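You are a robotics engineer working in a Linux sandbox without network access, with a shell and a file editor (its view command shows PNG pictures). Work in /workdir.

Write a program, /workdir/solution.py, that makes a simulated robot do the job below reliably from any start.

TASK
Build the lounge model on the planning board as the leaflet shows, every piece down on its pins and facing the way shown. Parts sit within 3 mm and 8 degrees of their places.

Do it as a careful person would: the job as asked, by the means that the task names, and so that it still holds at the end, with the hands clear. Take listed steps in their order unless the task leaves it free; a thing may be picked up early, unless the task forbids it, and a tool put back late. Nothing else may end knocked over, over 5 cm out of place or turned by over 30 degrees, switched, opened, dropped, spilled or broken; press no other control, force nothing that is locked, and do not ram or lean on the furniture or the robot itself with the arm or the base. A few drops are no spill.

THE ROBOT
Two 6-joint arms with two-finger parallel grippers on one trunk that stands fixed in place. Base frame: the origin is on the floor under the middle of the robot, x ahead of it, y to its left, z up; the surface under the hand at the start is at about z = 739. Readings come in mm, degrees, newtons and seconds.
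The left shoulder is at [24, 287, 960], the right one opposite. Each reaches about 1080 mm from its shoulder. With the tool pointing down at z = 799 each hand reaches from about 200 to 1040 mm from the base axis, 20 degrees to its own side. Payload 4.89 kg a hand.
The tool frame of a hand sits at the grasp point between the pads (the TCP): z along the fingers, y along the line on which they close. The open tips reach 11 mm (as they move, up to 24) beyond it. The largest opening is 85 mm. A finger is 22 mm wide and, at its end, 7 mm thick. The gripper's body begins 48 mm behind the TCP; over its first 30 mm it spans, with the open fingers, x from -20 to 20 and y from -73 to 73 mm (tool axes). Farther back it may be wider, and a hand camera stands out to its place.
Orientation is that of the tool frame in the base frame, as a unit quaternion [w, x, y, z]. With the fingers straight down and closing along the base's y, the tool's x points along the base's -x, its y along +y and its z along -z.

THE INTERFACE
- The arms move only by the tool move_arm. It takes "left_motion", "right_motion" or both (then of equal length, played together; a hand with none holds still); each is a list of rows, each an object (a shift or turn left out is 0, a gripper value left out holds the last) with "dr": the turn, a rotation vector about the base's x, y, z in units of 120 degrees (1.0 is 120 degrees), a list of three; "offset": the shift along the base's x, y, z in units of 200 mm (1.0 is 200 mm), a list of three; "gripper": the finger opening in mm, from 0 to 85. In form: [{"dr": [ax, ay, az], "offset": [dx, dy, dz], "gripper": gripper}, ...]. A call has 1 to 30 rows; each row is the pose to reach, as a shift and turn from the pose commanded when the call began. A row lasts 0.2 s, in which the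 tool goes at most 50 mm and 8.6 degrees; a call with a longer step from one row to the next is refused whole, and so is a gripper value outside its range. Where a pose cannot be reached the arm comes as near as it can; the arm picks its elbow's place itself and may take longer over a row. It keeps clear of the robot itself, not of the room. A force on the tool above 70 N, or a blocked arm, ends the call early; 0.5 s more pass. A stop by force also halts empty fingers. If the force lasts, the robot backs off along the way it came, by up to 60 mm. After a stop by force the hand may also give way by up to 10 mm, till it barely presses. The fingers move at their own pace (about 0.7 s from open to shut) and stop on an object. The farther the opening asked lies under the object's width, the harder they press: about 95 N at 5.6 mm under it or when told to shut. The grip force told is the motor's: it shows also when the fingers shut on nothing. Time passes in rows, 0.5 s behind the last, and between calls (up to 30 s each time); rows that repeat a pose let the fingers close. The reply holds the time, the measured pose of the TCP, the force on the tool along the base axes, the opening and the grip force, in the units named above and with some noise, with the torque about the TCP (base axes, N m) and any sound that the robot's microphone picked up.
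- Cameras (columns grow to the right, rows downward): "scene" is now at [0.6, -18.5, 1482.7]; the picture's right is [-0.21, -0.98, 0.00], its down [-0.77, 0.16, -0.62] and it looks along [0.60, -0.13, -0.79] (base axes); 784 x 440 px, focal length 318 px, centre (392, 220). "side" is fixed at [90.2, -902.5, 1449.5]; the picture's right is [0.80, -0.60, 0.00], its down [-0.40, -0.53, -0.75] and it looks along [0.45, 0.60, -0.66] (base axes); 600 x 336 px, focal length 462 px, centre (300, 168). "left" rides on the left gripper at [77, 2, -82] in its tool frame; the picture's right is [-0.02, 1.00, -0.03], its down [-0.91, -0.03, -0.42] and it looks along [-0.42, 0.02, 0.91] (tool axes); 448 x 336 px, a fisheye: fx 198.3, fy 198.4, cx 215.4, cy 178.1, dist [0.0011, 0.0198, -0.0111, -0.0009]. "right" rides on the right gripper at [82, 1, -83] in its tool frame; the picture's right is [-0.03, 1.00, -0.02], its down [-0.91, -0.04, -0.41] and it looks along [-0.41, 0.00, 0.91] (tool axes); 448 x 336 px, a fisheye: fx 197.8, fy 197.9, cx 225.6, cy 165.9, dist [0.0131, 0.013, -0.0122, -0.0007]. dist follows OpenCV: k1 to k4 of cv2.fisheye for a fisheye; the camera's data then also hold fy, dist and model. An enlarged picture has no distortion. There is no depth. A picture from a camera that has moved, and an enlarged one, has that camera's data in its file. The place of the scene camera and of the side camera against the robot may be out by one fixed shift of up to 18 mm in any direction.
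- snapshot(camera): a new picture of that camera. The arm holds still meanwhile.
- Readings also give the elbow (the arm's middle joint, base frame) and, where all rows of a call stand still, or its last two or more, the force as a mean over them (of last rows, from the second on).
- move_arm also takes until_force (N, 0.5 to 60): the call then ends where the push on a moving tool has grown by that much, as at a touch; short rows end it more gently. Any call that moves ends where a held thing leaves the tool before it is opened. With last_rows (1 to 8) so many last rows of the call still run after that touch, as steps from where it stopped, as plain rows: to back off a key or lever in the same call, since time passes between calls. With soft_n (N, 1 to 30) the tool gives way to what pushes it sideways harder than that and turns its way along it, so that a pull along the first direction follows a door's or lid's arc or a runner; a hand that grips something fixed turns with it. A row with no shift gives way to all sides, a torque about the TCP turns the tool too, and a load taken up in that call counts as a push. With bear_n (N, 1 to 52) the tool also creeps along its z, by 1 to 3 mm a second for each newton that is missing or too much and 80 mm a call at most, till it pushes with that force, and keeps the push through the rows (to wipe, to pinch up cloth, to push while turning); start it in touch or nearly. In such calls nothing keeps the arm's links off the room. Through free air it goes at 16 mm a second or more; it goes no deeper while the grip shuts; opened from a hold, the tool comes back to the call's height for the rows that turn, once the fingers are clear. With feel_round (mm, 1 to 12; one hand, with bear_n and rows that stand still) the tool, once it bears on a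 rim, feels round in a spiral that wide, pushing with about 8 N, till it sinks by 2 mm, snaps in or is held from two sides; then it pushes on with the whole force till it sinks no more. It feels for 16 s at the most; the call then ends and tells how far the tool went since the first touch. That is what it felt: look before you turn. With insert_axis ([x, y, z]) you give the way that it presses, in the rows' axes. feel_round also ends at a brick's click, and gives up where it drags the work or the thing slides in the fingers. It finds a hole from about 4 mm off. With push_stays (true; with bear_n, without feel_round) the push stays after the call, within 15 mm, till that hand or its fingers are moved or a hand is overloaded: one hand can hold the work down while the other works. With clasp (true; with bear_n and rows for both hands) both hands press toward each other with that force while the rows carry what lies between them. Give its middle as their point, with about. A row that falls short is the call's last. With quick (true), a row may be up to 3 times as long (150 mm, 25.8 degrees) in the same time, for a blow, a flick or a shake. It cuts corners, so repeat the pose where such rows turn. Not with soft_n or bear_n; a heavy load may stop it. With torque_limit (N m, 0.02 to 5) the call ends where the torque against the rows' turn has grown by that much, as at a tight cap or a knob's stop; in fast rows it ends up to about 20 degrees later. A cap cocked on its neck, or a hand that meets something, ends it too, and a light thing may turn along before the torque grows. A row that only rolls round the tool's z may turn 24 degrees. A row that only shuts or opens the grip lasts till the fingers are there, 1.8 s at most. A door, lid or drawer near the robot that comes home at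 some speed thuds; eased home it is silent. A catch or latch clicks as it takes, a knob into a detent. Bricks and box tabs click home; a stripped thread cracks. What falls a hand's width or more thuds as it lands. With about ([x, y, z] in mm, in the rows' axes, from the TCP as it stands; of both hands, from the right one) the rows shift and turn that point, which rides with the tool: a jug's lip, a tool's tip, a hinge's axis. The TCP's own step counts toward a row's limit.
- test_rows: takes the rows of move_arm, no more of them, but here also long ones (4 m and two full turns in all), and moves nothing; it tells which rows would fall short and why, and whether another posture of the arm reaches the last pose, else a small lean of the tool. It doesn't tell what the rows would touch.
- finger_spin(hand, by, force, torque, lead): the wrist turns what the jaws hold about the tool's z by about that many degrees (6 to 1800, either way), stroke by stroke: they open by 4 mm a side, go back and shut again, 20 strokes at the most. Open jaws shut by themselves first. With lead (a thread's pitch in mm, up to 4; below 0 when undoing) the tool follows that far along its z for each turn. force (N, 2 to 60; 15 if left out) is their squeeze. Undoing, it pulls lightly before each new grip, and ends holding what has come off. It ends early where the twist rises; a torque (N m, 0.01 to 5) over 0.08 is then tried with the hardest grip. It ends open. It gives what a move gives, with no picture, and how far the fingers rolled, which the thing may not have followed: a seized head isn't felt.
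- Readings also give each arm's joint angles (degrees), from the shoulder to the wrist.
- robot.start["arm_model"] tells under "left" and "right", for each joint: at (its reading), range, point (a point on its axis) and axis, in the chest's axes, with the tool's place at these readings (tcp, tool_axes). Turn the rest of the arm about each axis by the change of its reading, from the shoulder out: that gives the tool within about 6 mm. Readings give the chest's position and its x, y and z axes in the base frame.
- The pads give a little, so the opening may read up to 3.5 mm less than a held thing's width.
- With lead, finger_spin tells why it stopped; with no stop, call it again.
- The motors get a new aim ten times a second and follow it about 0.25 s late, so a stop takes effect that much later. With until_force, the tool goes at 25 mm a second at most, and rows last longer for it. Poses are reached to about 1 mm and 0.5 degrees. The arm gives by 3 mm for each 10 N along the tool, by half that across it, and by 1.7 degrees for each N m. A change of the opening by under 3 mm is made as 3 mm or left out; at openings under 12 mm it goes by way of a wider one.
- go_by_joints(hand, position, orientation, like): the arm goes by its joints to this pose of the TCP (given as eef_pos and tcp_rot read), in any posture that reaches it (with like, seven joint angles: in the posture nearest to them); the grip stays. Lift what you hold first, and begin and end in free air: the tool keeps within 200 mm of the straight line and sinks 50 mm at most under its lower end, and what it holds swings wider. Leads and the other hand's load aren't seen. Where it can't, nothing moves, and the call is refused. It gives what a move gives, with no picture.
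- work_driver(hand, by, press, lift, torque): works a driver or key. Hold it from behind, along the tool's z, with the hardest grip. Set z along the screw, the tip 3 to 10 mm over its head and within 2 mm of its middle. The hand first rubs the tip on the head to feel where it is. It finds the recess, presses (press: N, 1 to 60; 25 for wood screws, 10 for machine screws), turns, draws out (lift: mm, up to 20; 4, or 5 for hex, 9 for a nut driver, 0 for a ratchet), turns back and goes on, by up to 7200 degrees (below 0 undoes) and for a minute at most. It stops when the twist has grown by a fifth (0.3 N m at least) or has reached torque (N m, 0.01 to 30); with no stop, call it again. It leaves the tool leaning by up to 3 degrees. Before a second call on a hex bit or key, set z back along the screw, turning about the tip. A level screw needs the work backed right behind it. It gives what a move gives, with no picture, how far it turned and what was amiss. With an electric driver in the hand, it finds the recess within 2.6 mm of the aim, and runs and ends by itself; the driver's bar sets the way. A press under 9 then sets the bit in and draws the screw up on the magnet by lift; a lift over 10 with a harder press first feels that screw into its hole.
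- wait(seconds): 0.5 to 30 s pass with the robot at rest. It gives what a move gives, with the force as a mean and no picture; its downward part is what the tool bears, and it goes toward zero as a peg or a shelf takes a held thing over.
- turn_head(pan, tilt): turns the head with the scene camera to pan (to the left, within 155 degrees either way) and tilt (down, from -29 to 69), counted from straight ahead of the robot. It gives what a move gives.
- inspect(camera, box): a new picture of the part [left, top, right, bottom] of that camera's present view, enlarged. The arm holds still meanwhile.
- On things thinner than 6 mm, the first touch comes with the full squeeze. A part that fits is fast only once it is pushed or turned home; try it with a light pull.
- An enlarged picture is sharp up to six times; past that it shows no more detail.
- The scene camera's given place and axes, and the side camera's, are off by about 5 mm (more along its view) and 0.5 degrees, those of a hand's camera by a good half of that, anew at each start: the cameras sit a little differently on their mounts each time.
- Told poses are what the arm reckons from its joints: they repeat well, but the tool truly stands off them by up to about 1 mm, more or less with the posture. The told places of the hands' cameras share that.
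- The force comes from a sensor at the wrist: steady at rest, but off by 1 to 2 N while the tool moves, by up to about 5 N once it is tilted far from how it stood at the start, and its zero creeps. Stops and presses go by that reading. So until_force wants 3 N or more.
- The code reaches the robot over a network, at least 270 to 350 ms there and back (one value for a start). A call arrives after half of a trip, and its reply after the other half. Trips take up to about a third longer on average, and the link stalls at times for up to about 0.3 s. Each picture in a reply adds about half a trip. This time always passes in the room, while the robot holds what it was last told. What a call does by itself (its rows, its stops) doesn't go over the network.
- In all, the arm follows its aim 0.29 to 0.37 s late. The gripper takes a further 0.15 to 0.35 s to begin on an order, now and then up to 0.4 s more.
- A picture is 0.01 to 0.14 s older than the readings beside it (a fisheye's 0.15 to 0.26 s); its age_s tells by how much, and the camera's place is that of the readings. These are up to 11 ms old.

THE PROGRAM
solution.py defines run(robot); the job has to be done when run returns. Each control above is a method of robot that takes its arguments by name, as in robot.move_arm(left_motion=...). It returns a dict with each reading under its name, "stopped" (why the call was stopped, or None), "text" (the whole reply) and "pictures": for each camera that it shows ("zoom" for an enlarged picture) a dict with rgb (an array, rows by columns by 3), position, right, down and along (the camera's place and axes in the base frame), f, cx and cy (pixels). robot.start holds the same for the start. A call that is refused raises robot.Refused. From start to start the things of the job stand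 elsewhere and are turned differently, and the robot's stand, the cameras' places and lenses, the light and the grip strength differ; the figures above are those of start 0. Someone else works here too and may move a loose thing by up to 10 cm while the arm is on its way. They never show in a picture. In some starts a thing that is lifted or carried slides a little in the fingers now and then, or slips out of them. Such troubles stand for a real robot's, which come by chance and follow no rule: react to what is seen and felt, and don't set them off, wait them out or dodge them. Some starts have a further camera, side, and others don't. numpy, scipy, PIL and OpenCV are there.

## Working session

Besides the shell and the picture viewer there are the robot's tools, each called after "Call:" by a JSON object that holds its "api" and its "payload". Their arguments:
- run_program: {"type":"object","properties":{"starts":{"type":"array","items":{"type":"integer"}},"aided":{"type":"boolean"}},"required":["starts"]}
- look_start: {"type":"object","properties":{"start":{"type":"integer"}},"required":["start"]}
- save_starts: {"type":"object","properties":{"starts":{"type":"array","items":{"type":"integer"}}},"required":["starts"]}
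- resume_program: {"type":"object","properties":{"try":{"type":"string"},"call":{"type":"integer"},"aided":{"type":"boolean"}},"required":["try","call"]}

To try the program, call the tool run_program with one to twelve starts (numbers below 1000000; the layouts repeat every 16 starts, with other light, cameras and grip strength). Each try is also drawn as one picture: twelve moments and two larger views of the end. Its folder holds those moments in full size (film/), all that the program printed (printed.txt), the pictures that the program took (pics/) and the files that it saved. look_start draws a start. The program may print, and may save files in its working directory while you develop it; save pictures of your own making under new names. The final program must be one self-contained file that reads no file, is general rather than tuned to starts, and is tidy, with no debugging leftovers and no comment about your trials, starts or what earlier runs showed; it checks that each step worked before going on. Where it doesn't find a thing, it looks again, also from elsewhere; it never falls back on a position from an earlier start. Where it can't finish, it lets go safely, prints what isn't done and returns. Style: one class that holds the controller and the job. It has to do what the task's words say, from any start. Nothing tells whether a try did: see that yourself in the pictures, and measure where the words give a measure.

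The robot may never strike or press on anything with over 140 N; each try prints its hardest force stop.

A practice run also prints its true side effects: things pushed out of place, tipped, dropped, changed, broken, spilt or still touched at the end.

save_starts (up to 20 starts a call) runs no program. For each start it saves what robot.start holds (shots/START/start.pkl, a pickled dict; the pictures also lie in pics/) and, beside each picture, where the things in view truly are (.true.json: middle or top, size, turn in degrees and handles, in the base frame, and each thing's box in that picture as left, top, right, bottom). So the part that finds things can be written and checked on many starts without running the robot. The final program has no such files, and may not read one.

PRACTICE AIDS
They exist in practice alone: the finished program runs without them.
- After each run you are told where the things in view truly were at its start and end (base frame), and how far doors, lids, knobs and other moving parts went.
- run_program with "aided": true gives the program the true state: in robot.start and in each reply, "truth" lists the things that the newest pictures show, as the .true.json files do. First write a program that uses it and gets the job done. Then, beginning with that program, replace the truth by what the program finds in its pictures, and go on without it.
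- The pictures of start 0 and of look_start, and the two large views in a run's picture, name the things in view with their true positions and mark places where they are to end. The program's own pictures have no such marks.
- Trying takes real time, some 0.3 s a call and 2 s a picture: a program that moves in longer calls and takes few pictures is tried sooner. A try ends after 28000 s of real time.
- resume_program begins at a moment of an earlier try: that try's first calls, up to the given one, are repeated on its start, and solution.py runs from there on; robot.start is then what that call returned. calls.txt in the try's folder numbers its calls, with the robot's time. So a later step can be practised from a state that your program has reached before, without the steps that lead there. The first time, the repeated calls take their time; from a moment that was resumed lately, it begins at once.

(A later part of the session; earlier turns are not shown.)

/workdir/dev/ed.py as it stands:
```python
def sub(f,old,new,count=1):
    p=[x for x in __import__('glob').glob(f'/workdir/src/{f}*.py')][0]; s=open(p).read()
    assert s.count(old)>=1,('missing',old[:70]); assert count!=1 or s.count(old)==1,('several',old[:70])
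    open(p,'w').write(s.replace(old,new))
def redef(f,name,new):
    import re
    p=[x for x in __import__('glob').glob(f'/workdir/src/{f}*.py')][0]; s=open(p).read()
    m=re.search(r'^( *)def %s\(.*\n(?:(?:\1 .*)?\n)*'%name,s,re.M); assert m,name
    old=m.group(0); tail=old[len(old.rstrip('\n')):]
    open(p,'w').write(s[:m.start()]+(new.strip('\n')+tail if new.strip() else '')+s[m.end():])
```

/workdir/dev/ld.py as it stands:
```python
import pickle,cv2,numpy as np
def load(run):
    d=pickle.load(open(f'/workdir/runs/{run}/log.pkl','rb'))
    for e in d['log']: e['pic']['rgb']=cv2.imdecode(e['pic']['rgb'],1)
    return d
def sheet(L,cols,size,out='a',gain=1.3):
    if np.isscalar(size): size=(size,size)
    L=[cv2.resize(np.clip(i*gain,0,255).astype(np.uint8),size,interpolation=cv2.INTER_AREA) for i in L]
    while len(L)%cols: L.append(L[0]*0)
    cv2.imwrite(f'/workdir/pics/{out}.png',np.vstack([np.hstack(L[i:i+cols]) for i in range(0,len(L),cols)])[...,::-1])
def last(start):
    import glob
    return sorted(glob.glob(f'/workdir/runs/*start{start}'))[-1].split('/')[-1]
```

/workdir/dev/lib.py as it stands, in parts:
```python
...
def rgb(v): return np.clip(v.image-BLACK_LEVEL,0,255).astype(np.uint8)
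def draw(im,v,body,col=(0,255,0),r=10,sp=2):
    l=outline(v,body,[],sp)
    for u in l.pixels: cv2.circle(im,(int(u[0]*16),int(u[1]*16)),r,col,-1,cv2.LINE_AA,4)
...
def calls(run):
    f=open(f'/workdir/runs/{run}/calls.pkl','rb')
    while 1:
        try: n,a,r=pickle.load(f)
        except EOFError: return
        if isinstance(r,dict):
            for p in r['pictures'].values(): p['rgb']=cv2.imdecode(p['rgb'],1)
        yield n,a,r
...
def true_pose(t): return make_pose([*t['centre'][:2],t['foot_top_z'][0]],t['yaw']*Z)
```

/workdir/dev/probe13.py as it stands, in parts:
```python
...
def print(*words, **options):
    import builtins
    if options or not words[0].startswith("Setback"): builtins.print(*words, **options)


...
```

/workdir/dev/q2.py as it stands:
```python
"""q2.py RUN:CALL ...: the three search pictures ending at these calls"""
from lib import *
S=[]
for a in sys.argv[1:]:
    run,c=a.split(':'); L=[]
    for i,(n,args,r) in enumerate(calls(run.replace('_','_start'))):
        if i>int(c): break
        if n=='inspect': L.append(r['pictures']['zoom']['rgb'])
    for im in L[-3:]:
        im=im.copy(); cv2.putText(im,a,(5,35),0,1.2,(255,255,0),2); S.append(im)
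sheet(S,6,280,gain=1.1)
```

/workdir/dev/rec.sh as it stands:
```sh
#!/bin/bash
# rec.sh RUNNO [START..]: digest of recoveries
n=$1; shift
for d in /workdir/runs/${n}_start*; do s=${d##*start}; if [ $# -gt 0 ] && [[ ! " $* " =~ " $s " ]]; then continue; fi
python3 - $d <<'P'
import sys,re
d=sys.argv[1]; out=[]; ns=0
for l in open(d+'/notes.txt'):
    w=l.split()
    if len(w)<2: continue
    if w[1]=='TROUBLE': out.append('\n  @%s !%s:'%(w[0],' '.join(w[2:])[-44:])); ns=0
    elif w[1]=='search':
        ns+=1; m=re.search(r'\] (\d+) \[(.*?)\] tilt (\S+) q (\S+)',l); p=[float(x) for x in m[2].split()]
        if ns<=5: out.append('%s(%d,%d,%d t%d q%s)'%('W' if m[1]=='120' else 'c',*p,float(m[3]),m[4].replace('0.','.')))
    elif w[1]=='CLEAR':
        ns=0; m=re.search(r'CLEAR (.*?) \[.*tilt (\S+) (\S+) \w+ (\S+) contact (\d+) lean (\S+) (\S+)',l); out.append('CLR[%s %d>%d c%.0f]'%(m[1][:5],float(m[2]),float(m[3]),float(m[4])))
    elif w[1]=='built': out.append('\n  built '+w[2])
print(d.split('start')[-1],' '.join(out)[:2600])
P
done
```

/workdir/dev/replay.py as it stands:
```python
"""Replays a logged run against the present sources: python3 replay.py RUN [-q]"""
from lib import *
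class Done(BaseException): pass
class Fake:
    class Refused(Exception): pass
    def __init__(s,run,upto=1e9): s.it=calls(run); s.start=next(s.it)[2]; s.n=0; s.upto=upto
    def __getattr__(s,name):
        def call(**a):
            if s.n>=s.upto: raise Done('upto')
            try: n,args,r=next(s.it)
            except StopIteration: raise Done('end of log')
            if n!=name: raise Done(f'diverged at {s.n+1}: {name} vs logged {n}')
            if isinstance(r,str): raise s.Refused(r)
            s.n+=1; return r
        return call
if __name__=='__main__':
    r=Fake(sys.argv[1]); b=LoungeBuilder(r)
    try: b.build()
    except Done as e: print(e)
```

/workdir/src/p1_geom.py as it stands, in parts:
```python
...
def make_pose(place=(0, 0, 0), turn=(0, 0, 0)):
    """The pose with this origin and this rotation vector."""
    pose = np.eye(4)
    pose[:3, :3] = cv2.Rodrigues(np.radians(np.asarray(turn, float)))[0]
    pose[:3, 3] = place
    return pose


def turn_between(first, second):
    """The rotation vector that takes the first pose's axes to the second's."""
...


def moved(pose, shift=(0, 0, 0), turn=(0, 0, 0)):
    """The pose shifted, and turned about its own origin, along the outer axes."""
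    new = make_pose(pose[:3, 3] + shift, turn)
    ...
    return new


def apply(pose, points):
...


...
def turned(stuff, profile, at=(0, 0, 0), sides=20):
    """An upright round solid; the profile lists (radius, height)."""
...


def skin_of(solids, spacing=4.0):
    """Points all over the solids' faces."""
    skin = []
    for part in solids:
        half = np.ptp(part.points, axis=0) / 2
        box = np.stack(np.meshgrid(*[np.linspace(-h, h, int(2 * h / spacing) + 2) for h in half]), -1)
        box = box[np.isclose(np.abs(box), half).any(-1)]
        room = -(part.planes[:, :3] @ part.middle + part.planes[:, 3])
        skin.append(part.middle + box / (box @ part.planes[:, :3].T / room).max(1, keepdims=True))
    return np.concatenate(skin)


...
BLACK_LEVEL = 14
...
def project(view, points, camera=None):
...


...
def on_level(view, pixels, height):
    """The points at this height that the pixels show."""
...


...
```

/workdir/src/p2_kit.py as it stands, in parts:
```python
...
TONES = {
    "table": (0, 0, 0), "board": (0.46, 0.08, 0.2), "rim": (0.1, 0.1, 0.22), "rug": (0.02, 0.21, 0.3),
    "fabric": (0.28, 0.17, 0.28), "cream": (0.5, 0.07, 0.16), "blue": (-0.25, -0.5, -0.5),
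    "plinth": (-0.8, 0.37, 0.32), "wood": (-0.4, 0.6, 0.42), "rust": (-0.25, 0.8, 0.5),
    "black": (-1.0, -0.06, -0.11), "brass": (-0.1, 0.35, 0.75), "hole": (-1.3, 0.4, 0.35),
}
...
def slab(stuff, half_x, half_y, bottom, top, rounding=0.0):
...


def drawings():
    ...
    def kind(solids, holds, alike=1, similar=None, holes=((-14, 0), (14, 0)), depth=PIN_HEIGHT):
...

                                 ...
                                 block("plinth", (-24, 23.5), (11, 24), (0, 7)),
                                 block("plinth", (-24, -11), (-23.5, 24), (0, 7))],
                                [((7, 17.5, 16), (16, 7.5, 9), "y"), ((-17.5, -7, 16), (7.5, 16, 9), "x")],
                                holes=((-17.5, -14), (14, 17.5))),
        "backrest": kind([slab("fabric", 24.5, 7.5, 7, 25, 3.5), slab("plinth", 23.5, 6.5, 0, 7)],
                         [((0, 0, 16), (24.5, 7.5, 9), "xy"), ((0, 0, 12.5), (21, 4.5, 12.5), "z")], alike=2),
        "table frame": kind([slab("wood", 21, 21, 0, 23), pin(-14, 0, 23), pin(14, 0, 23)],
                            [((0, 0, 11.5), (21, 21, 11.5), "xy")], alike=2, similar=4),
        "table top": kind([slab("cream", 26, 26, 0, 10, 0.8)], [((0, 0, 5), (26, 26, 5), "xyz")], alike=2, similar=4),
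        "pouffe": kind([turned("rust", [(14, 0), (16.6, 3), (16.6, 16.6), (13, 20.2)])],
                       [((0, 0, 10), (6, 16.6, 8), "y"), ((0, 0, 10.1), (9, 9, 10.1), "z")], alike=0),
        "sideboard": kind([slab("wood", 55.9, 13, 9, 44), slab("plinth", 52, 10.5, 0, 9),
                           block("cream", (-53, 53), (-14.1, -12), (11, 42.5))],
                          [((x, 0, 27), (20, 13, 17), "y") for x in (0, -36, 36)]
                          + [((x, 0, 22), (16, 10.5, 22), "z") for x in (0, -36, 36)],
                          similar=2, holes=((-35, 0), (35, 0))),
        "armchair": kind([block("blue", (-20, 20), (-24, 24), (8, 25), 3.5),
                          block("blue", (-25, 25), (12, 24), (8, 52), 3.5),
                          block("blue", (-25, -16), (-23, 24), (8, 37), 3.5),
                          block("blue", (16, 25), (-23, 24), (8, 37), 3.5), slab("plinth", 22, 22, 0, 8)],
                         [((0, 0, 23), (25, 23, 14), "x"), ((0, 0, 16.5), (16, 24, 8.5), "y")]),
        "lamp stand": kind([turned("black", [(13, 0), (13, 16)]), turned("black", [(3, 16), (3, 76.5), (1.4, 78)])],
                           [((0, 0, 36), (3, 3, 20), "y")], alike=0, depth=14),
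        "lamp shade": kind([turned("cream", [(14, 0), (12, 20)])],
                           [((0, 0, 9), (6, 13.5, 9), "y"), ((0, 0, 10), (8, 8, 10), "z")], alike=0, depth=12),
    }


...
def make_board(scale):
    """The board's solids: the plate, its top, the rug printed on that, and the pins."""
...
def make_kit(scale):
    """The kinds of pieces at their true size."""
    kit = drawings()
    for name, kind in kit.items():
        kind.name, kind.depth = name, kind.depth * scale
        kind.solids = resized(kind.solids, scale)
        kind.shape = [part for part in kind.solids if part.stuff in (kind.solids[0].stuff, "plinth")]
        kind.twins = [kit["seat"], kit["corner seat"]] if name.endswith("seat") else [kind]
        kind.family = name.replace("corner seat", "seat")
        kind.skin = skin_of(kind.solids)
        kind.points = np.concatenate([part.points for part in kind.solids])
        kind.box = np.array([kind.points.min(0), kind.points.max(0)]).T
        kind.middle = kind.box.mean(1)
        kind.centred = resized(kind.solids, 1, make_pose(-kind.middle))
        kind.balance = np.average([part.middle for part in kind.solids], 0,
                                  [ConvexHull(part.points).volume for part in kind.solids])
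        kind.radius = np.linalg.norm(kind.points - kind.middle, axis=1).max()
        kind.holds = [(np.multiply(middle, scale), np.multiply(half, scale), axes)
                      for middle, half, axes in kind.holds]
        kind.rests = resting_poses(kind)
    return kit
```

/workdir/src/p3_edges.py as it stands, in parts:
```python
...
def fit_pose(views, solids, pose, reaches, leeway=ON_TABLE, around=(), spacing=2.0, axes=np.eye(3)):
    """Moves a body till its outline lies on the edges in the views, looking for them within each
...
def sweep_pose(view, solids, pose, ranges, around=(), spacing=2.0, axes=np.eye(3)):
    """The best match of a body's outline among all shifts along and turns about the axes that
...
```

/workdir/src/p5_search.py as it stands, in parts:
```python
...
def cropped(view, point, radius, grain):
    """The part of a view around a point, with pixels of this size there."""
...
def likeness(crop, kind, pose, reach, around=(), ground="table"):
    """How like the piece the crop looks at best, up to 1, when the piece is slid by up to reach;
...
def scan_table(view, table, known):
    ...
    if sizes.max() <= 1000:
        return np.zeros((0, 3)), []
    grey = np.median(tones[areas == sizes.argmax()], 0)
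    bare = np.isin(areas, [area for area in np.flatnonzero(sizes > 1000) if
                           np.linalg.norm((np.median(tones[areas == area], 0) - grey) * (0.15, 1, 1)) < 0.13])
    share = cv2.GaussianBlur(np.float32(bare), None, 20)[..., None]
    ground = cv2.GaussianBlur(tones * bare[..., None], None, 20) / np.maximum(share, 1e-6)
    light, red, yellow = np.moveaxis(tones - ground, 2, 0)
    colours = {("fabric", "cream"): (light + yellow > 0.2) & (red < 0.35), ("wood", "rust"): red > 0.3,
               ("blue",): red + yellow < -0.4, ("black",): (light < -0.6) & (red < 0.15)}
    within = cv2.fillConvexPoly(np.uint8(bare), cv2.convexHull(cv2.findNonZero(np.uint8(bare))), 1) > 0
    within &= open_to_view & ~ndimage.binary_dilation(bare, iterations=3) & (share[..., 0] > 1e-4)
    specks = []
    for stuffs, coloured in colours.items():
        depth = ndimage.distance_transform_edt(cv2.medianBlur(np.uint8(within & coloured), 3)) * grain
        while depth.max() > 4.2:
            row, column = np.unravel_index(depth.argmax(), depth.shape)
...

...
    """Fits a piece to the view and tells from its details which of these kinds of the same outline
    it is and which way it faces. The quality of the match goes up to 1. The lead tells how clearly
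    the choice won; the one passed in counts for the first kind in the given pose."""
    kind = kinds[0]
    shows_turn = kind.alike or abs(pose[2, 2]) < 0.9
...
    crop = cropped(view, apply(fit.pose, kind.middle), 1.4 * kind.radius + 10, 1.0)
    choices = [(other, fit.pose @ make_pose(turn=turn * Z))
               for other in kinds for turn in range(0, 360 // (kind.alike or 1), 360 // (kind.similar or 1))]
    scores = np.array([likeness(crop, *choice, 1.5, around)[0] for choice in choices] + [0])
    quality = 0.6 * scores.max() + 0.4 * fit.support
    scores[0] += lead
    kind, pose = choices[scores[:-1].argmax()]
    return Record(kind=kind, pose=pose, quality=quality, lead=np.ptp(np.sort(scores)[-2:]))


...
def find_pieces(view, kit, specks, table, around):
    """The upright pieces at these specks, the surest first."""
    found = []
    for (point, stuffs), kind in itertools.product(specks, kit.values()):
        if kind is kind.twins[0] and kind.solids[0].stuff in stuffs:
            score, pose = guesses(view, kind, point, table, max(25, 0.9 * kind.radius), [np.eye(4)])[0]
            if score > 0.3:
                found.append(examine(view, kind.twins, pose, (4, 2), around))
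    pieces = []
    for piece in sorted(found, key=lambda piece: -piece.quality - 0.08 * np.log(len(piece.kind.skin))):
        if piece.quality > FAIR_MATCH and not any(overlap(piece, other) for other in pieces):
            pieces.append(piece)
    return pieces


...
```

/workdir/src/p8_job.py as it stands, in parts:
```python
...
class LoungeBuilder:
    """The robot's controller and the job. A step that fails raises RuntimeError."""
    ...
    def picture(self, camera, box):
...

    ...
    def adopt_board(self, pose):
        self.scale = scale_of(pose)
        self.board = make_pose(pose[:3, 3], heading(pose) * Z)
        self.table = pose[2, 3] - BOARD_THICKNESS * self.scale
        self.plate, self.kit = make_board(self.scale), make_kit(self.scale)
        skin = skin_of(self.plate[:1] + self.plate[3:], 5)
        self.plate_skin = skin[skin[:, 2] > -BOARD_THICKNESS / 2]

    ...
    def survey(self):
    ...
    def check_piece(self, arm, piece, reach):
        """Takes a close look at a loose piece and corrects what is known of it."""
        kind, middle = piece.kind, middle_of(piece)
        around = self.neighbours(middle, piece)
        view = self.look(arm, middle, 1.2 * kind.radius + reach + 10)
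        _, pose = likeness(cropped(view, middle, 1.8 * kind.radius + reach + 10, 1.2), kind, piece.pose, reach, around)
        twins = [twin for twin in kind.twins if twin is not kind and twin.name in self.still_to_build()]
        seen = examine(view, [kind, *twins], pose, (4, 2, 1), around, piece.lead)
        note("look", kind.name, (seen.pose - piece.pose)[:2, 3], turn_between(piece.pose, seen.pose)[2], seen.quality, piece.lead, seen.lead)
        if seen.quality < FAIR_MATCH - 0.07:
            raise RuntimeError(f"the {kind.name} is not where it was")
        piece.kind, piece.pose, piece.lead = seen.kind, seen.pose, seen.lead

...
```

```bash
cd /workdir/dev && ./rec.sh 014
```

```text
150 
  @91 !DROPPED corner seat: c(635,205,19 t86 q.27) W(653,334,17 t0 q.82) c(653,333,17 t0 q.89) 
  @172 !DROPPED seat: c(644,-113,44 t3 q.24) W(665,-207,38 t0 q.62) c(665,-206,38 t0 q.67) CLR[seat 0>0 c0] c(604,250,17 t0 q.87) 
  @251 !DROPPED seat: c(742,181,17 t0 q.86) 
  @303 !DROPPED armrest: c(552,-110,27 t89 q.23) W(592,-204,34 t88 q.67) c(593,-203,34 t89 q.77) CLR[armre 89>0 c9] c(605,249,20 t0 q.85) 
  @377 !DROPPED corner backrest: c(645,-189,34 t1 q.35) W(629,-195,34 t0 q.59) c(629,-195,35 t0 q.66) CLR[corne 0>0 c1] c(554,-350,13 t0 q.88) 
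  @479 !DROPPED backrest: c(390,228,13 t0 q.89) 
  @518 !DROPPED backrest: c(611,-483,8 t90 q.76) CLR[backr 90>90 c14] c(380,0,8 t92 q.82) CLR[backr 92>0 c9] c(380,-274,12 t0 q.89) 
  @608 !DROPPED table frame: c(579,144,43 t91 q.18) W(434,186,16 t1 q.67) c(434,185,16 t0 q.78) 
  @708 !DROPPED armchair: c(545,-247,91 t78 q.18) W(640,-334,25 t89 q.67) c(640,-333,25 t89 q.63) CLR[armch 89>0 c5] c(380,24,28 t0 q.65) 
  @787 !ALARM lamp stand: c(522,82,64 t0 q.82) 
  @810 !DROPPED lamp shade: c(646,-143,32 t1 q.72) CLR[lamp  1>0 c1] c(404,25,11 t0 q.86) 
  built 19
151 
  @138 !DROPPED seat: c(729,290,17 t0 q.81) 
  @206 !DROPPED armrest: c(844,-99,20 t0 q.84) 
  @259 !DROPPED backrest: c(628,-255,13 t0 q.84) 
  @342 !DROPPED table frame: c(639,-88,44 t14 q.49) W(639,-86,40 t10 q.58) c(638,-86,40 t10 q.66) CLR[table 10>0 c0] c(504,-275,15 t1 q.79) 
  @420 !DROPPED table top: c(663,-71,60 t94 q.35) W(652,23,30 t11 q.62) c(652,23,26 t0 q.73) CLR[table 0>0 c2] c(504,-274,6 t0 q.85) 
  @507 !DROPPED pouffe: c(701,54,42 t62 q.20) W(789,115,11 t1 q.83) c(790,115,11 t2 q.85) 
  @574 !DROPPED armchair: c(535,-8,49 t143 q.14) W(553,-47,47 t0 q.81) c(553,-48,48 t0 q.77) CLR[armch 0>0 c0] c(479,-274,27 t0 q.78) 
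  built 19
152 
  @104 !DROPPED seat: c(701,74,37 t93 q.27) W(665,148,15 t0 q.82) c(665,149,15 t0 q.86) 
  @134 !the seat is not where it was: c(664,212,52 t85 q.15) W(626,217,14 t0 q.82) c(627,217,15 t0 q.86) 
  @214 !DROPPED seat: c(955,376,14 t0 q.85) 
  @253 !DROPPED armrest: c(901,-71,109 t23 q.17) W(846,-116,37 t0 q.81) c(846,-116,36 t0 q.81) CLR[armre 0>0 c0] c(578,-274,18 t0 q.86) 
  @340 !DROPPED corner backrest: c(720,220,23 t89 q.79) CLR[corne 89>0 c6] c(555,-74,11 t0 q.85) 
  @433 !the backrest slipped out of the fingers: c(970,-237,11 t0 q.86) 
  @498 !the table top slipped out of the fingers: c(777,112,41 t84 q.36) W(686,205,8 t10 q.74) c(686,205,4 t0 q.87) 
  @611 !ALARM lamp shade: c(741,68,92 t1 q.73) 
  built 19
153 
  @91 !DROPPED corner seat: c(725,-28,42 t99 q.25) W(673,-21,37 t0 q.79) c(673,-21,37 t0 q.74) CLR[corne 0>0 c0] c(455,0,16 t0 q.79) 
  @183 !DROPPED seat: c(573,156,30 t90 q.21) W(512,158,16 t0 q.79) c(513,158,16 t0 q.83) 
  @247 !DROPPED seat: c(570,257,16 t0 q.81) 
  @267 !the seat is not where it was: c(575,273,61 t57 q.23) W(569,326,16 t0 q.81) c(569,326,16 t0 q.84) 
  @350 !the armrest does not go down on its pins: c(479,24,20 t0 q.80) 
  @392 !DROPPED armrest: c(624,8,74 t104 q.16) W(488,-28,9 t90 q.76) c(488,-28,8 t88 q.81) CLR[armre 88>0 c7] c(454,-150,20 t0 q.83) 
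  @483 !DROPPED backrest: c(702,-41,51 t86 q.17) W(636,-93,33 t0 q.74) c(636,-93,33 t0 q.75) CLR[backr 0>0 c0] c(480,0,13 t0 q.85) 
  @557 !DROPPED backrest: c(718,-192,34 t0 q.66) CLR[backr 0>0 c0] c(480,0,13 t0 q.83) 
  @649 !DROPPED table frame: c(549,-414,16 t2 q.71) c(696,-96,55 t84 q.25) W(730,-65,37 t93 q.32) c(743,-119,61 t83 q.36) c(186,-347,78 t97 q.18) 
  built 13
154 
  @112 !ALARM seat: c(800,-64,35 t0 q.61) 
  @150 !DROPPED seat: c(526,130,20 t95 q.25) W(494,159,14 t0 q.84) c(494,159,14 t0 q.87) 
  @201 !DROPPED seat: c(667,12,63 t105 q.25) W(705,125,12 t170 q.74) c(704,126,11 t171 q.69) CLR[seat 171>90 c16] c(505,75,23 t90 q.77) CLR[seat 90>0 c5] c(555,225,15 t0 q.85) 
  @328 !ALARM armrest: c(663,-22,38 t0 q.74) 
  @357 !ALARM corner backrest: c(798,-14,56 t1 q.67) 
  @395 !DROPPED backrest: c(777,-467,7 t90 q.76) CLR[backr 90>0 c9] c(405,-124,12 t0 q.87) 
  @522 !DROPPED pouffe: c(548,-339,76 t93 q.18) W(575,-495,8 t56 q.70) c(576,-494,10 t1 q.84) 
  @573 !DROPPED sideboard: c(722,-386,21 t1 q.72) 
  built 19
155 
  @86 !the corner seat is not where it was: c(832,123,54 t81 q.21) W(838,256,16 t0 q.83) c(838,255,16 t0 q.87) 
  @152 !DROPPED seat: c(739,-300,15 t4 q.26) W(714,-312,16 t0 q.84) c(714,-312,16 t0 q.87) 
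  @203 !DROPPED seat: c(662,274,22 t82 q.18) W(649,286,16 t0 q.83) c(648,286,16 t0 q.85) 
  @344 !ALARM backrest: c(774,74,59 t0 q.71) 
  @367 !DROPPED backrest: c(776,-52,97 t107 q.30) W(765,-126,33 t1 q.74) c(765,-126,34 t0 q.85) CLR[backr 0>0 c0] c(505,24,12 t1 q.87) 
  @457 !DROPPED table top: c(516,288,5 t0 q.83) 
  built 19
156 
  @97 !ALARM corner seat: c(753,82,36 t0 q.69) 
  @134 !DROPPED seat: c(824,-340,16 t0 q.87) 
  @156 !the seat slipped out of the fingers: c(718,166,16 t0 q.88) 
  @194 !DROPPED seat: c(715,129,46 t89 q.23) W(686,161,16 t1 q.83) c(686,160,16 t0 q.88) 
  @250 !ALARM seat: c(649,61,37 t0 q.69) 
  @322 !ALARM backrest: c(781,34,59 t0 q.61) 
  @359 !DROPPED backrest: c(707,29,26 t92 q.56) CLR[backr 92>0 cinf] CLR[table 0>0 c2] c(679,225,5 t0 q.87) CLR[backr 92>0 cinf] CLR[table 0>0 c2] c(453,-49,5 t0 q.85) CLR[backr 92>0 cinf] CLR[table 0>0 c2] c(429,25,5 t0 q.85) CLR[backr 92>0 cinf] CLR[table 0>0 c2] c(679,225,5 t0 q.83) CLR[backr 92>0 cinf] CLR[table 0>0 c2] 
  @486 !the table top slipped out of the fingers: c(571,132,18 t17 q.18) W(587,197,6 t2 q.78) c(587,196,5 t0 q.86) CLR[backr 92>0 cinf] CLR[table 0>0 c2] c(679,225,5 t0 q.86) CLR[backr 92>0 cinf] CLR[table 0>0 c2] c(479,175,5 t0 q.87) CLR[backr 92>0 cinf] CLR[table 0>0 c2] c(554,200,5 t0 q.87) CLR[backr 92>0 cinf] CLR[table 0>0 c2] 
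  @597 !the table top slipped out of the fingers: c(556,194,8 t11 q.77) CLR[backr 92>0 cinf] CLR[table 11>0 c2] c(455,-49,5 t0 q.87) CLR[backr 92>0 cinf] CLR[table 0>0 c2] 
  @641 !the table top is not where it was: c(455,-49,6 t0 q.87) 
  built 10
157 
  @91 !DROPPED corner seat: c(770,81,44 t88 q.26) W(730,94,36 t0 q.65) c(730,94,36 t0 q.65) CLR[corne 0>0 c0] c(379,-250,16 t0 q.86) 
  @168 !DROPPED seat: c(704,56,81 t92 q.17) W(702,97,40 t8 q.64) c(702,96,40 t9 q.67) CLR[seat 9>0 c0] c(454,49,16 t0 q.85) 
  @260 !DROPPED seat: c(676,10,36 t0 q.67) CLR[seat 0>0 c0] c(429,24,16 t0 q.83) 
  @323 !DROPPED seat: c(586,354,26 t89 q.78) CLR[seat 89>90 c12] c(379,-250,25 t89 q.76) CLR[seat 89>0 c5] c(429,24,16 t0 q.85) 
  @441 !DROPPED corner backrest: c(623,-251,15 t158 q.27) W(585,-331,12 t1 q.85) c(585,-330,13 t0 q.86) 
  @489 !DROPPED backrest: c(750,-4,59 t0 q.63) 
  @510 !DROPPED backrest: c(658,-389,7 t90 q.81) CLR[backr 90>0 c9] c(405,-250,13 t0 q.85) 
  @567 !the backrest is not where it was: c(628,290,12 t1 q.89) 
  @603 !DROPPED backrest: c(401,-249,12 t0 q.86) 
  @712 !DROPPED lamp stand: c(390,-444,17 t74 q.33) W(394,-474,40 t0 q.84) c(394,-474,40 t0 q.85) 
  @756 !the lamp shade is not where it was: c(374,81,10 t0 q.73) 
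  built 19
```

```bash
cd /workdir/dev && export OMP_NUM_THREADS=1 OPENBLAS_NUM_THREADS=1; grep -h -B2 "not where it was" ../runs/014_start15[67]/notes.txt | grep -v route | cut -c1-120; cat > t15.py <<'E'
"""t15.py RUN: overview with specks and found pieces"""
from replay import *
import lib
lib.note=lambda *a: None
class B(LoungeBuilder):
    def scan(s):
        s.v,s.sp=super().scan(); return s.v,s.sp
b=B(Fake(sys.argv[1])); b.survey(); v=b.v; im=rgb(v).copy()
for u in project(v,b.bare[::40]): cv2.circle(im,(int(u[0]),int(u[1])),1,(0,0,255),-1)
for p,_ in b.sp: u=project(v,p); cv2.circle(im,(int(u[0]),int(u[1])),4,(255,0,0),-1)
for p in b.loose: draw(im,v,(p.kind.solids,p.pose),r=14)
u=project(v,np.array([[1150,750,740],[1150,-750,740],[280,750,740],[280,-750,740]],float)).astype(int); a,c=np.maximum(u.min(0),0),u.max(0)
im=im[a[1]:c[1],a[0]:c[0]]; sheet([im],1,(1400,1400*im.shape[0]//im.shape[1]),gain=1); print(len(b.loose))
E
python3 t15.py 014_start153; for d in ../runs/01[0-4]_*; do echo -n "$(awk '/PLAN/{exit} / found /{n++} END{print n}' $d/notes.txt) "; done
```

```text
639 look table top [3.07 1.65] -0.10 0.55 0.00 0.00
641 look table top [1.84 0.65] -0.12 0.45 0.00 0.00
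641 TROUBLE the table top is not where it was
--
567 look backrest [ -6.28 -15.47] 10.71 0.29 0.73 1.12
567 TROUBLE the backrest is not where it was
--
754 look lamp shade [-0.2  -0.71] 0.00 0.68 0.68 1.23
756 look lamp shade [-6.11 -0.25] 0.00 0.00 1.23 1.12
756 TROUBLE the lamp shade is not where it was
18
19 19 19 19 19 19 19 19 19 19 19 19 19 19 19 19 19 19 19 19 19 19 19 19 19 19 19 19 19 19 19 18 19 19 19 19 
```

View /workdir/pics/a.png

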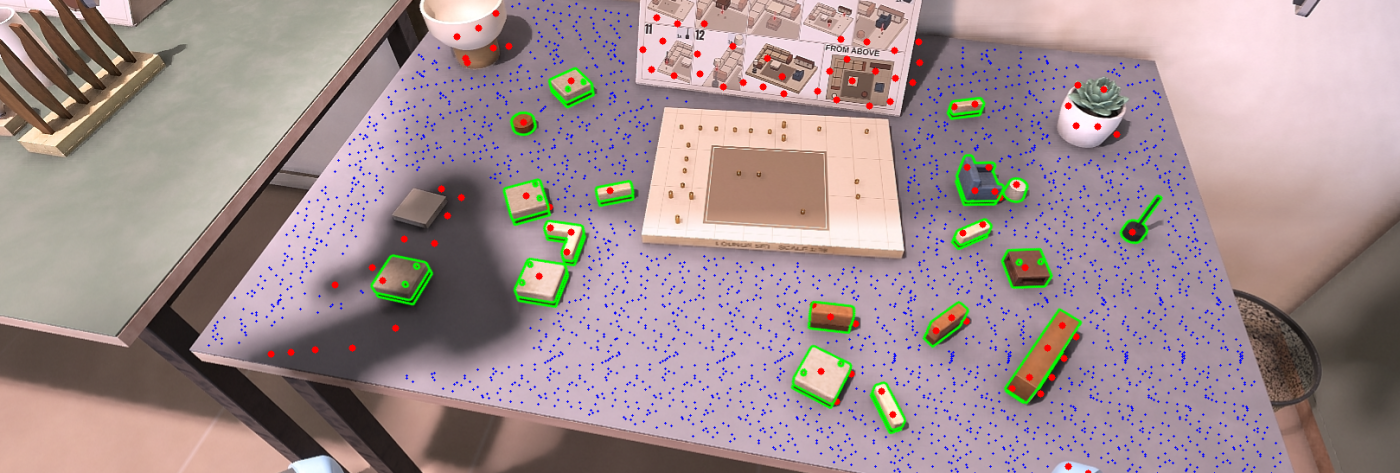

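```bash
cd /workdir/dev && export OMP_NUM_THREADS=1 OPENBLAS_NUM_THREADS=1 && python3 - <<'E'
from ed import *
sub('p5','''    colours = {("fabric", "cream"): (light + yellow > 0.2) & (red < 0.35), ("wood", "rust"): red > 0.3,''','''    pale = np.maximum(light, ndimage.white_tophat(cv2.blur(light, (3, 3)), 35) - 0.2)  # even within a shadow
    colours = {("fabric", "cream"): (pale + yellow > 0.2) & (red < 0.35), ("wood", "rust"): red > 0.3,''')
E
python3 t15.py 014_start153; grep "found lamp shade" ../runs/014_start157/notes.txt; python3 q2.py 014_156:641 014_157:756 014_156:372
```

```text
19
82 found lamp shade [416.97 131.5  748.36] 0.00 0.75 0.68
770 found lamp shade [374.96  81.83 748.36] -122.43 0.73 0.00
```

View /workdir/pics/a.png

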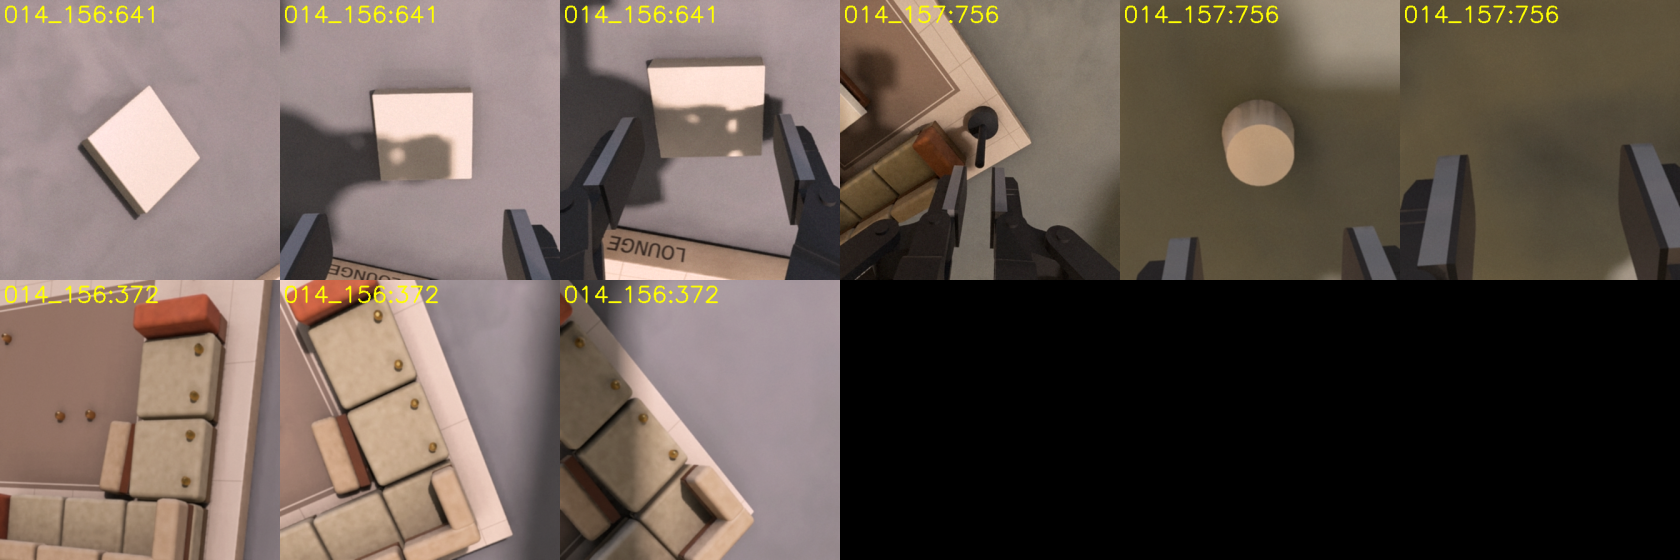

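```bash
cd /workdir/dev && export OMP_NUM_THREADS=1 OPENBLAS_NUM_THREADS=1 && cat > t16.py <<'E'
"""t16.py RUN KIND X Y YAW CALL..: close look offline"""
from replay import *
import lib
lib.note=lambda *a: None
run,name=sys.argv[1:3]; x,y,yaw=map(float,sys.argv[3:6]); want=[int(a) for a in sys.argv[6:]]
b=LoungeBuilder(Fake(run)); b.survey(); kind=b.kit[name]; S=[]
for i,(n,a,r) in enumerate(calls(run)):
    if 'left_eef_pos' in r: b.readings=r
    if i in want:
        b.robot=Record(inspect=lambda **k: r); v=b.picture(a['camera'],None)
        p0=make_pose((x,y,b.table),yaw*Z); m=apply(p0,kind.middle)
        s,p1=likeness(cropped(v,m,1.8*kind.radius+30,1.2),kind,p0,20); e=examine(v,[kind],p1,(4,2,1),[])
        print(i,s,(p1-p0)[:2,3],e.quality,(e.pose-p0)[:2,3])
        for p in (p0,e.pose):
            im=rgb(v).copy(); draw(im,v,(kind.solids,p),r=14); S.append(im)
sheet(S,4,400,gain=1)
E
grep "found table top" ../runs/014_start156/notes.txt | tail -2; python3 t16.py 014_start156 "table top" 455.7 -49.6 30 639 641
```

```text
637 found table top [455.71 -49.6  745.94] 29.90 0.87 0.00
655 found table top [455.66 -49.52 745.94] 29.94 0.87 0.00
639 0.5257081985473633 [  1.18   0.62] 0.5526697618559802 [  3.08   1.64]
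641 0.43753671646118164 [  1.28   0.66] 0.44397421689594496 [  4.92   2.29]
```

View /workdir/pics/a.png

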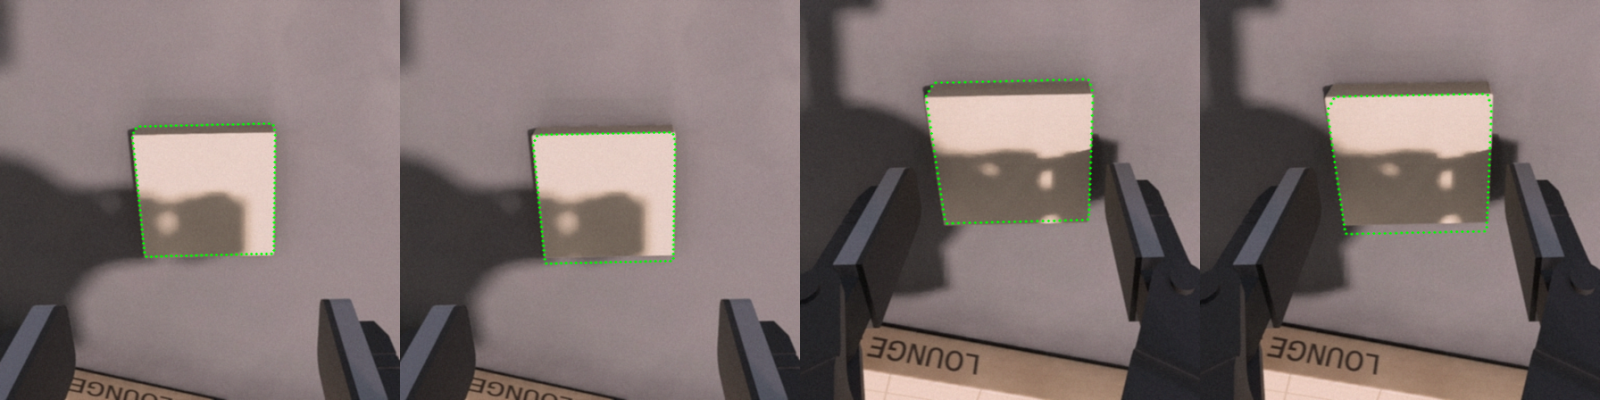

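```bash
cd /workdir/dev && export OMP_NUM_THREADS=1 OPENBLAS_NUM_THREADS=1 && cat > mklooks.py <<'E'
"""mklooks.py RUN..: caches the close looks with their truth in /tmp/looks_RUN.pkl"""
from replay import *
import lib,re
lib.note=lambda *a: None
for run in sys.argv[1:]:
    b=LoungeBuilder(Fake(run)); b.survey(); L=[]
    want={int(m[1]):m[2] for l in open(f'/workdir/runs/{run}/notes.txt') if (m:=re.match(r'(\d+) look (.*?) \[',l))}
    for i,(n,a,r) in enumerate(calls(run)):
        if 'left_eef_pos' in r: b.readings=r
        if i in want:
            b.robot=Record(inspect=lambda **k: r); v=b.picture(a['camera'],None); v.image=np.uint8(v.image-BLACK_LEVEL)
            aim=on_level(v,v.size/2,b.table+14)
            T=[true_pose(t) for t in r.get('truth') or [] if t['name']=='model '+want[i] and abs(t['foot_top_z'][0]-b.table)<3 and abs(np.ptp(t['foot_top_z'])-b.kit[want[i]].box[2,1])<2]
            true=bool(T)
            T=T or [p.pose for p in b.loose if p.kind.name==want[i] and want[i] in('pouffe','sideboard','armchair','lamp shade')]
            T=[p for p in T if np.linalg.norm(p[:2,3]-aim[:2])<22]
            if T: p=T[0].copy(); p[2,3]=b.table; L.append((i,want[i],v,p,true))
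    pickle.dump((b.scale,b.board,L),open(f'/tmp/looks_{run}.pkl','wb')); print(run,len(L),flush=True)
E
(python3 mklooks.py 013_start146 013_start148 013_start149 014_start150 014_start151 > /tmp/o1 2>&1 & python3 mklooks.py 014_start15{2,3,4,5,6,7} > /tmp/o2 2>&1; wait); cat /tmp/o1 /tmp/o2 | tr '\n' ' '
```

```text
013_start146 42 013_start148 47 013_start149 46 014_start150 54 014_start151 48 014_start152 51 014_start153 43 014_start154 44 014_start155 47 014_start156 50 014_start157 55 
```

```bash
cd /workdir/dev && export OMP_NUM_THREADS=1 OPENBLAS_NUM_THREADS=1 && cat > t17.py <<'E'
"""close-look benchmark"""
from lib import *
rng=np.random.default_rng(0); R={}
for f in sorted(glob.glob('/tmp/looks_*.pkl')):
    scale,board,L=pickle.load(open(f,'rb')); kit=make_kit(scale); around=[(make_board(scale),board)]
    for i,name,v,true,sure in L:
        v.image=np.float32(v.image)+BLACK_LEVEL; kind=kit[name]
        p0=moved(true,np.r_[rng.normal(0,1.5,2),0],rng.normal(0,2)*Z); m=apply(p0,kind.middle)
        s,p1=likeness(cropped(v,m,1.8*kind.radius+20,1.2),kind,p0,10,around)
        e=examine(v,[kind],p1,around,lead=1) if examine.__code__.co_argcount==5 else examine(v,[kind],p1,(4,2,1),around,lead=1)
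        if e.quality>0.3: R.setdefault(name,[]).append((np.linalg.norm((e.pose-true)[:2,3]),abs(turn_between(true,e.pose)[2])*(kind.alike>0),e.quality,int(f[-7:-4]),i))
for k,A in R.items():
    A=np.array(A); w=A[A[:,0].argmax()]
    print('%-16s n%3d err 50/90/max %.2f %.2f %.2f  yaw90/max %.1f %.1f  q min/50 %.2f %.2f  worst %d@%d'%(k,len(A),*np.percentile(A[:,0],[50,90,100]),*np.percentile(A[:,1],[90,100]),A[:,2].min(),np.median(A[:,2]),w[3],w[4]))
E
python3 t17.py; python3 - <<'E'
from ed import *
sub('p1','''    """Points all over the solids' faces."""
    skin = []
    for part in solids:
        half = np.ptp(part.points, axis=0) / 2
''','''    """Points all over the faces of the solids that are more than a coat of paint."""
    skin = []
    for part in solids:
        half = np.ptp(part.points, axis=0) / 2
        if half.min() < 0.5:
            continue
''')
sub('p8','skin_of(self.plate[:1] + self.plate[3:], 5)','skin_of(self.plate, 5)')
sub('p2','''kind([slab("cream", 26, 26, 0, 10, 0.8)], [((0''','''kind([slab("cream", 25.7, 25.7, 9.95, 10.02), slab("cream", 25.7, 25.7, -0.02, 0.05),
                           slab("rim", 26, 26, 0, 10, 0.5)], [((0''')
sub('p2','''kind([turned("cream", [(14, 0), (12, 20)])],''','''kind([turned("cream", [(14, 0), (12, 20)]), turned("white", [(12, 20), (12, 20.05)])],''')
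sub('p2','"cream": (0.5, 0.07, 0.16),','"cream": (0.5, 0.07, 0.16), "white": (0.7, 0.07, 0.16),')
sub('p2','part.stuff in (kind.solids[0].stuff, "plinth")]','part.stuff in (kind.solids[0].stuff, "plinth", "rim", "white")]')
sub('p5','def examine(view, kinds, pose, reaches, around, lead=0.0):','def examine(view, kinds, pose, around, lead=0.0):')
sub('p5','''    shows_turn = kind.alike or abs(pose[2, 2]) < 0.9
    fit = fit_pose([view], kind.shape, pose, reaches, (20, 20, 0, 0, 0, 20 if shows_turn else 0), around)
''','''    shifts, turn = np.linspace(-3, 3, 13), 9 if kind.alike or abs(pose[2, 2]) < 0.9 else 0
    pose = sweep_pose(view, kind.shape, pose, (shifts, shifts, 0, 0, 0, range(-turn, turn + 1)), around)
    fit = fit_pose([view], kind.shape, pose, (1.5, 1), (20, 20, 0, 0, 0, turn), around)
''')
sub('p5','kind.twins, pose, (4, 2), around)','kind.twins, pose, around)')
sub('p8','pose, (4, 2, 1), around, piece.lead)','pose, around, piece.lead)')
E
echo; python3 t17.py
```

```text
corner seat      n 33 err 50/90/max 0.52 0.87 1.13  yaw90/max 0.4 0.5  q min/50 0.59 0.78  worst 150@86
seat             n128 err 50/90/max 0.64 1.26 1.47  yaw90/max 0.5 0.7  q min/50 0.63 0.80  worst 148@230
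armrest          n 60 err 50/90/max 0.60 1.06 1.29  yaw90/max 0.5 0.8  q min/50 0.75 0.83  worst 155@276
corner backrest  n 28 err 50/90/max 0.49 1.04 1.35  yaw90/max 0.5 0.6  q min/50 0.63 0.80  worst 156@295
backrest         n113 err 50/90/max 0.63 1.01 1.96  yaw90/max 0.5 1.0  q min/50 0.65 0.83  worst 154@372
table frame      n 26 err 50/90/max 0.44 0.77 1.05  yaw90/max 0.4 0.5  q min/50 0.70 0.78  worst 146@363
table top        n 49 err 50/90/max 0.54 1.30 5.35  yaw90/max 0.4 0.6  q min/50 0.45 0.84  worst 156@641
pouffe           n 18 err 50/90/max 1.17 2.09 3.01  yaw90/max 0.0 0.0  q min/50 0.61 0.78  worst 151@501
sideboard        n 17 err 50/90/max 1.18 1.65 1.88  yaw90/max 0.9 1.1  q min/50 0.69 0.75  worst 155@504
armchair         n 18 err 50/90/max 0.93 1.37 1.61  yaw90/max 0.3 0.4  q min/50 0.61 0.72  worst 151@566
lamp stand       n 19 err 50/90/max 0.42 1.03 1.21  yaw90/max 0.0 0.0  q min/50 0.80 0.86  worst 151@643
lamp shade       n 17 err 50/90/max 1.12 1.74 1.91  yaw90/max 0.0 0.0  q min/50 0.67 0.77  worst 150@805

corner seat      n 33 err 50/90/max 0.52 0.87 1.12  yaw90/max 0.4 0.5  q min/50 0.59 0.78  worst 150@86
seat             n128 err 50/90/max 0.64 1.26 1.47  yaw90/max 0.5 0.7  q min/50 0.63 0.80  worst 148@230
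armrest          n 60 err 50/90/max 0.60 1.06 1.29  yaw90/max 0.5 0.8  q min/50 0.75 0.82  worst 155@276
corner backrest  n 28 err 50/90/max 0.49 1.04 1.35  yaw90/max 0.5 0.6  q min/50 0.63 0.80  worst 156@295
backrest         n113 err 50/90/max 0.63 1.01 1.96  yaw90/max 0.5 1.0  q min/50 0.65 0.83  worst 154@372
table frame      n 26 err 50/90/max 0.44 0.77 1.05  yaw90/max 0.4 0.5  q min/50 0.70 0.78  worst 146@363
table top        n 49 err 50/90/max 0.49 1.13 4.71  yaw90/max 0.4 0.6  q min/50 0.52 0.73  worst 156@516
pouffe           n 18 err 50/90/max 1.17 2.09 3.01  yaw90/max 0.0 0.0  q min/50 0.61 0.78  worst 151@501
sideboard        n 17 err 50/90/max 1.18 1.71 1.88  yaw90/max 0.9 1.1  q min/50 0.68 0.75  worst 155@504
armchair         n 18 err 50/90/max 0.93 1.37 1.61  yaw90/max 0.3 0.4  q min/50 0.61 0.72  worst 151@566
lamp stand       n 19 err 50/90/max 0.42 1.03 1.21  yaw90/max 0.0 0.0  q min/50 0.80 0.86  worst 151@643
lamp shade       n 17 err 50/90/max 1.12 1.76 1.92  yaw90/max 0.0 0.0  q min/50 0.67 0.76  worst 150@805
```

```bash
cd /workdir/dev && export OMP_NUM_THREADS=1 OPENBLAS_NUM_THREADS=1 && cat > /tmp/t.py <<'E'
from lib import *
import lib
S=[]
data=[(int(f[-7:-4]),)+pickle.load(open(f,'rb')) for f in sorted(glob.glob('/tmp/looks_*.pkl'))]
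for _,_,_,L in data:
    for l in L: l[2].image=np.float32(l[2].image)+BLACK_LEVEL if l[1]=='table top' else None
for face,rim in ((0.5,(0.1,.1,.22)),(0.65,(0.28,.07,.16)),(0.8,(0.42,.07,.16)),(0.7,(0.5,.07,.16))):
    TONES['cream']=(face,.07,.16); TONES['rim']=rim; A=[]; rng=np.random.default_rng(0)
    for s,scale,board,L in data:
        kind=make_kit(scale)['table top']
        for i,name,v,true,sure in L:
            if name!='table top': continue
            p0=moved(true,np.r_[rng.normal(0,1.5,2),0],rng.normal(0,2)*Z); m=apply(p0,kind.middle)
            sc,p1=likeness(cropped(v,m,1.8*kind.radius+20,1.2),kind,p0,10); e=examine(v,[kind],p1,[],lead=1)
            A.append((np.linalg.norm((e.pose-true)[:2,3]),e.quality,np.linalg.norm((p1-true)[:2,3])))
            if A[-1][0]>1.5 and face==.5:
                for p in (true,e.pose): im=rgb(v).copy(); draw(im,v,(kind.solids,p),r=14); S.append(im)
    A=np.array(A); print(face,rim,np.sort(A[:,0])[-5:],np.sort(A[:,2])[-3:],np.percentile(A[:,1],[0,10,50]))
sheet(S[:6],6,280,gain=1)
E
python3 - < /tmp/t.py
```

```text
0.5 (0.1, 0.1, 0.22) [  1.20   1.28   1.36   1.40   3.63] [  4.23   4.64   4.69] [  0.51   0.54   0.73]
0.65 (0.28, 0.07, 0.16) [  1.11   1.20   1.28   1.36   1.41] [  2.22   3.14   3.42] [  0.55   0.61   0.76]
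0.8 (0.42, 0.07, 0.16) [  1.20   1.28   1.35   1.39   3.56] [  1.59   1.77   2.13] [  0.44   0.64   0.78]
0.7 (0.5, 0.07, 0.16) [  1.20   1.28   1.40   1.43   3.56] [  1.77   1.80   2.13] [  0.43   0.71   0.80]
```

View /workdir/pics/a.png

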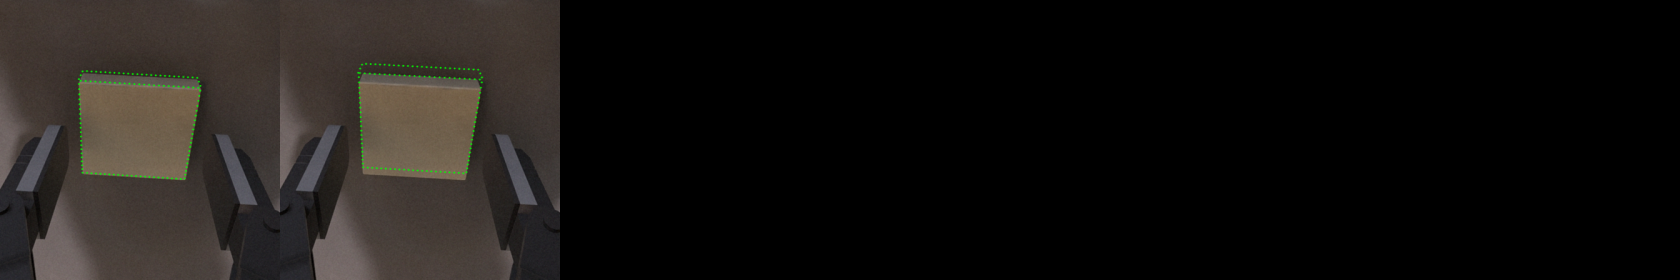

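```bash
cd /workdir/dev && export OMP_NUM_THREADS=1 OPENBLAS_NUM_THREADS=1 && python3 - <<'E'
from ed import *
sub('p2','''kind([slab("cream", 25.7, 25.7, 9.95, 10.02), slab("cream", 25.7, 25.7, -0.02, 0.05),
                           slab("rim", 26, 26, 0, 10, 0.5)], [((0''','''kind([slab("ivory", 26, 26, 0, 10, 0.5), slab("white", 25.7, 25.7, -0.02, 0),
                           slab("white", 25.7, 25.7, 10, 10.02)], [((0''')
sub('p2','''"cream": (0.5, 0.07, 0.16), "white": (0.7, 0.07, 0.16), "blue": (-0.25, -0.5, -0.5),
    ''','''"ivory": (0.3, 0.07, 0.16), "cream": (0.5, 0.07, 0.16), "white": (0.67, 0.07, 0.16),
    "blue": (-0.25, -0.5, -0.5), ''')
sub('p2','"plinth", "rim", "white")]','"plinth", "white")]')
sub('p5','{("fabric", "cream"): (pale','{("fabric", "ivory", "cream"): (pale')
sub('p5','np.linspace(-3, 3, 13), 9','np.linspace(-4, 4, 17), 9')
E
python3 t17.py | grep -E "top|shade|seat"; cp -r ../src ../bak/src_014
```

```text
corner seat      n 33 err 50/90/max 0.52 0.87 1.12  yaw90/max 0.4 0.5  q min/50 0.59 0.78  worst 150@86
seat             n128 err 50/90/max 0.64 1.26 1.47  yaw90/max 0.5 0.7  q min/50 0.63 0.80  worst 148@230
table top        n 49 err 50/90/max 0.48 1.04 1.41  yaw90/max 0.5 0.6  q min/50 0.54 0.75  worst 154@502
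lamp shade       n 17 err 50/90/max 1.12 1.76 1.92  yaw90/max 0.0 0.0  q min/50 0.67 0.75  worst 150@805
```

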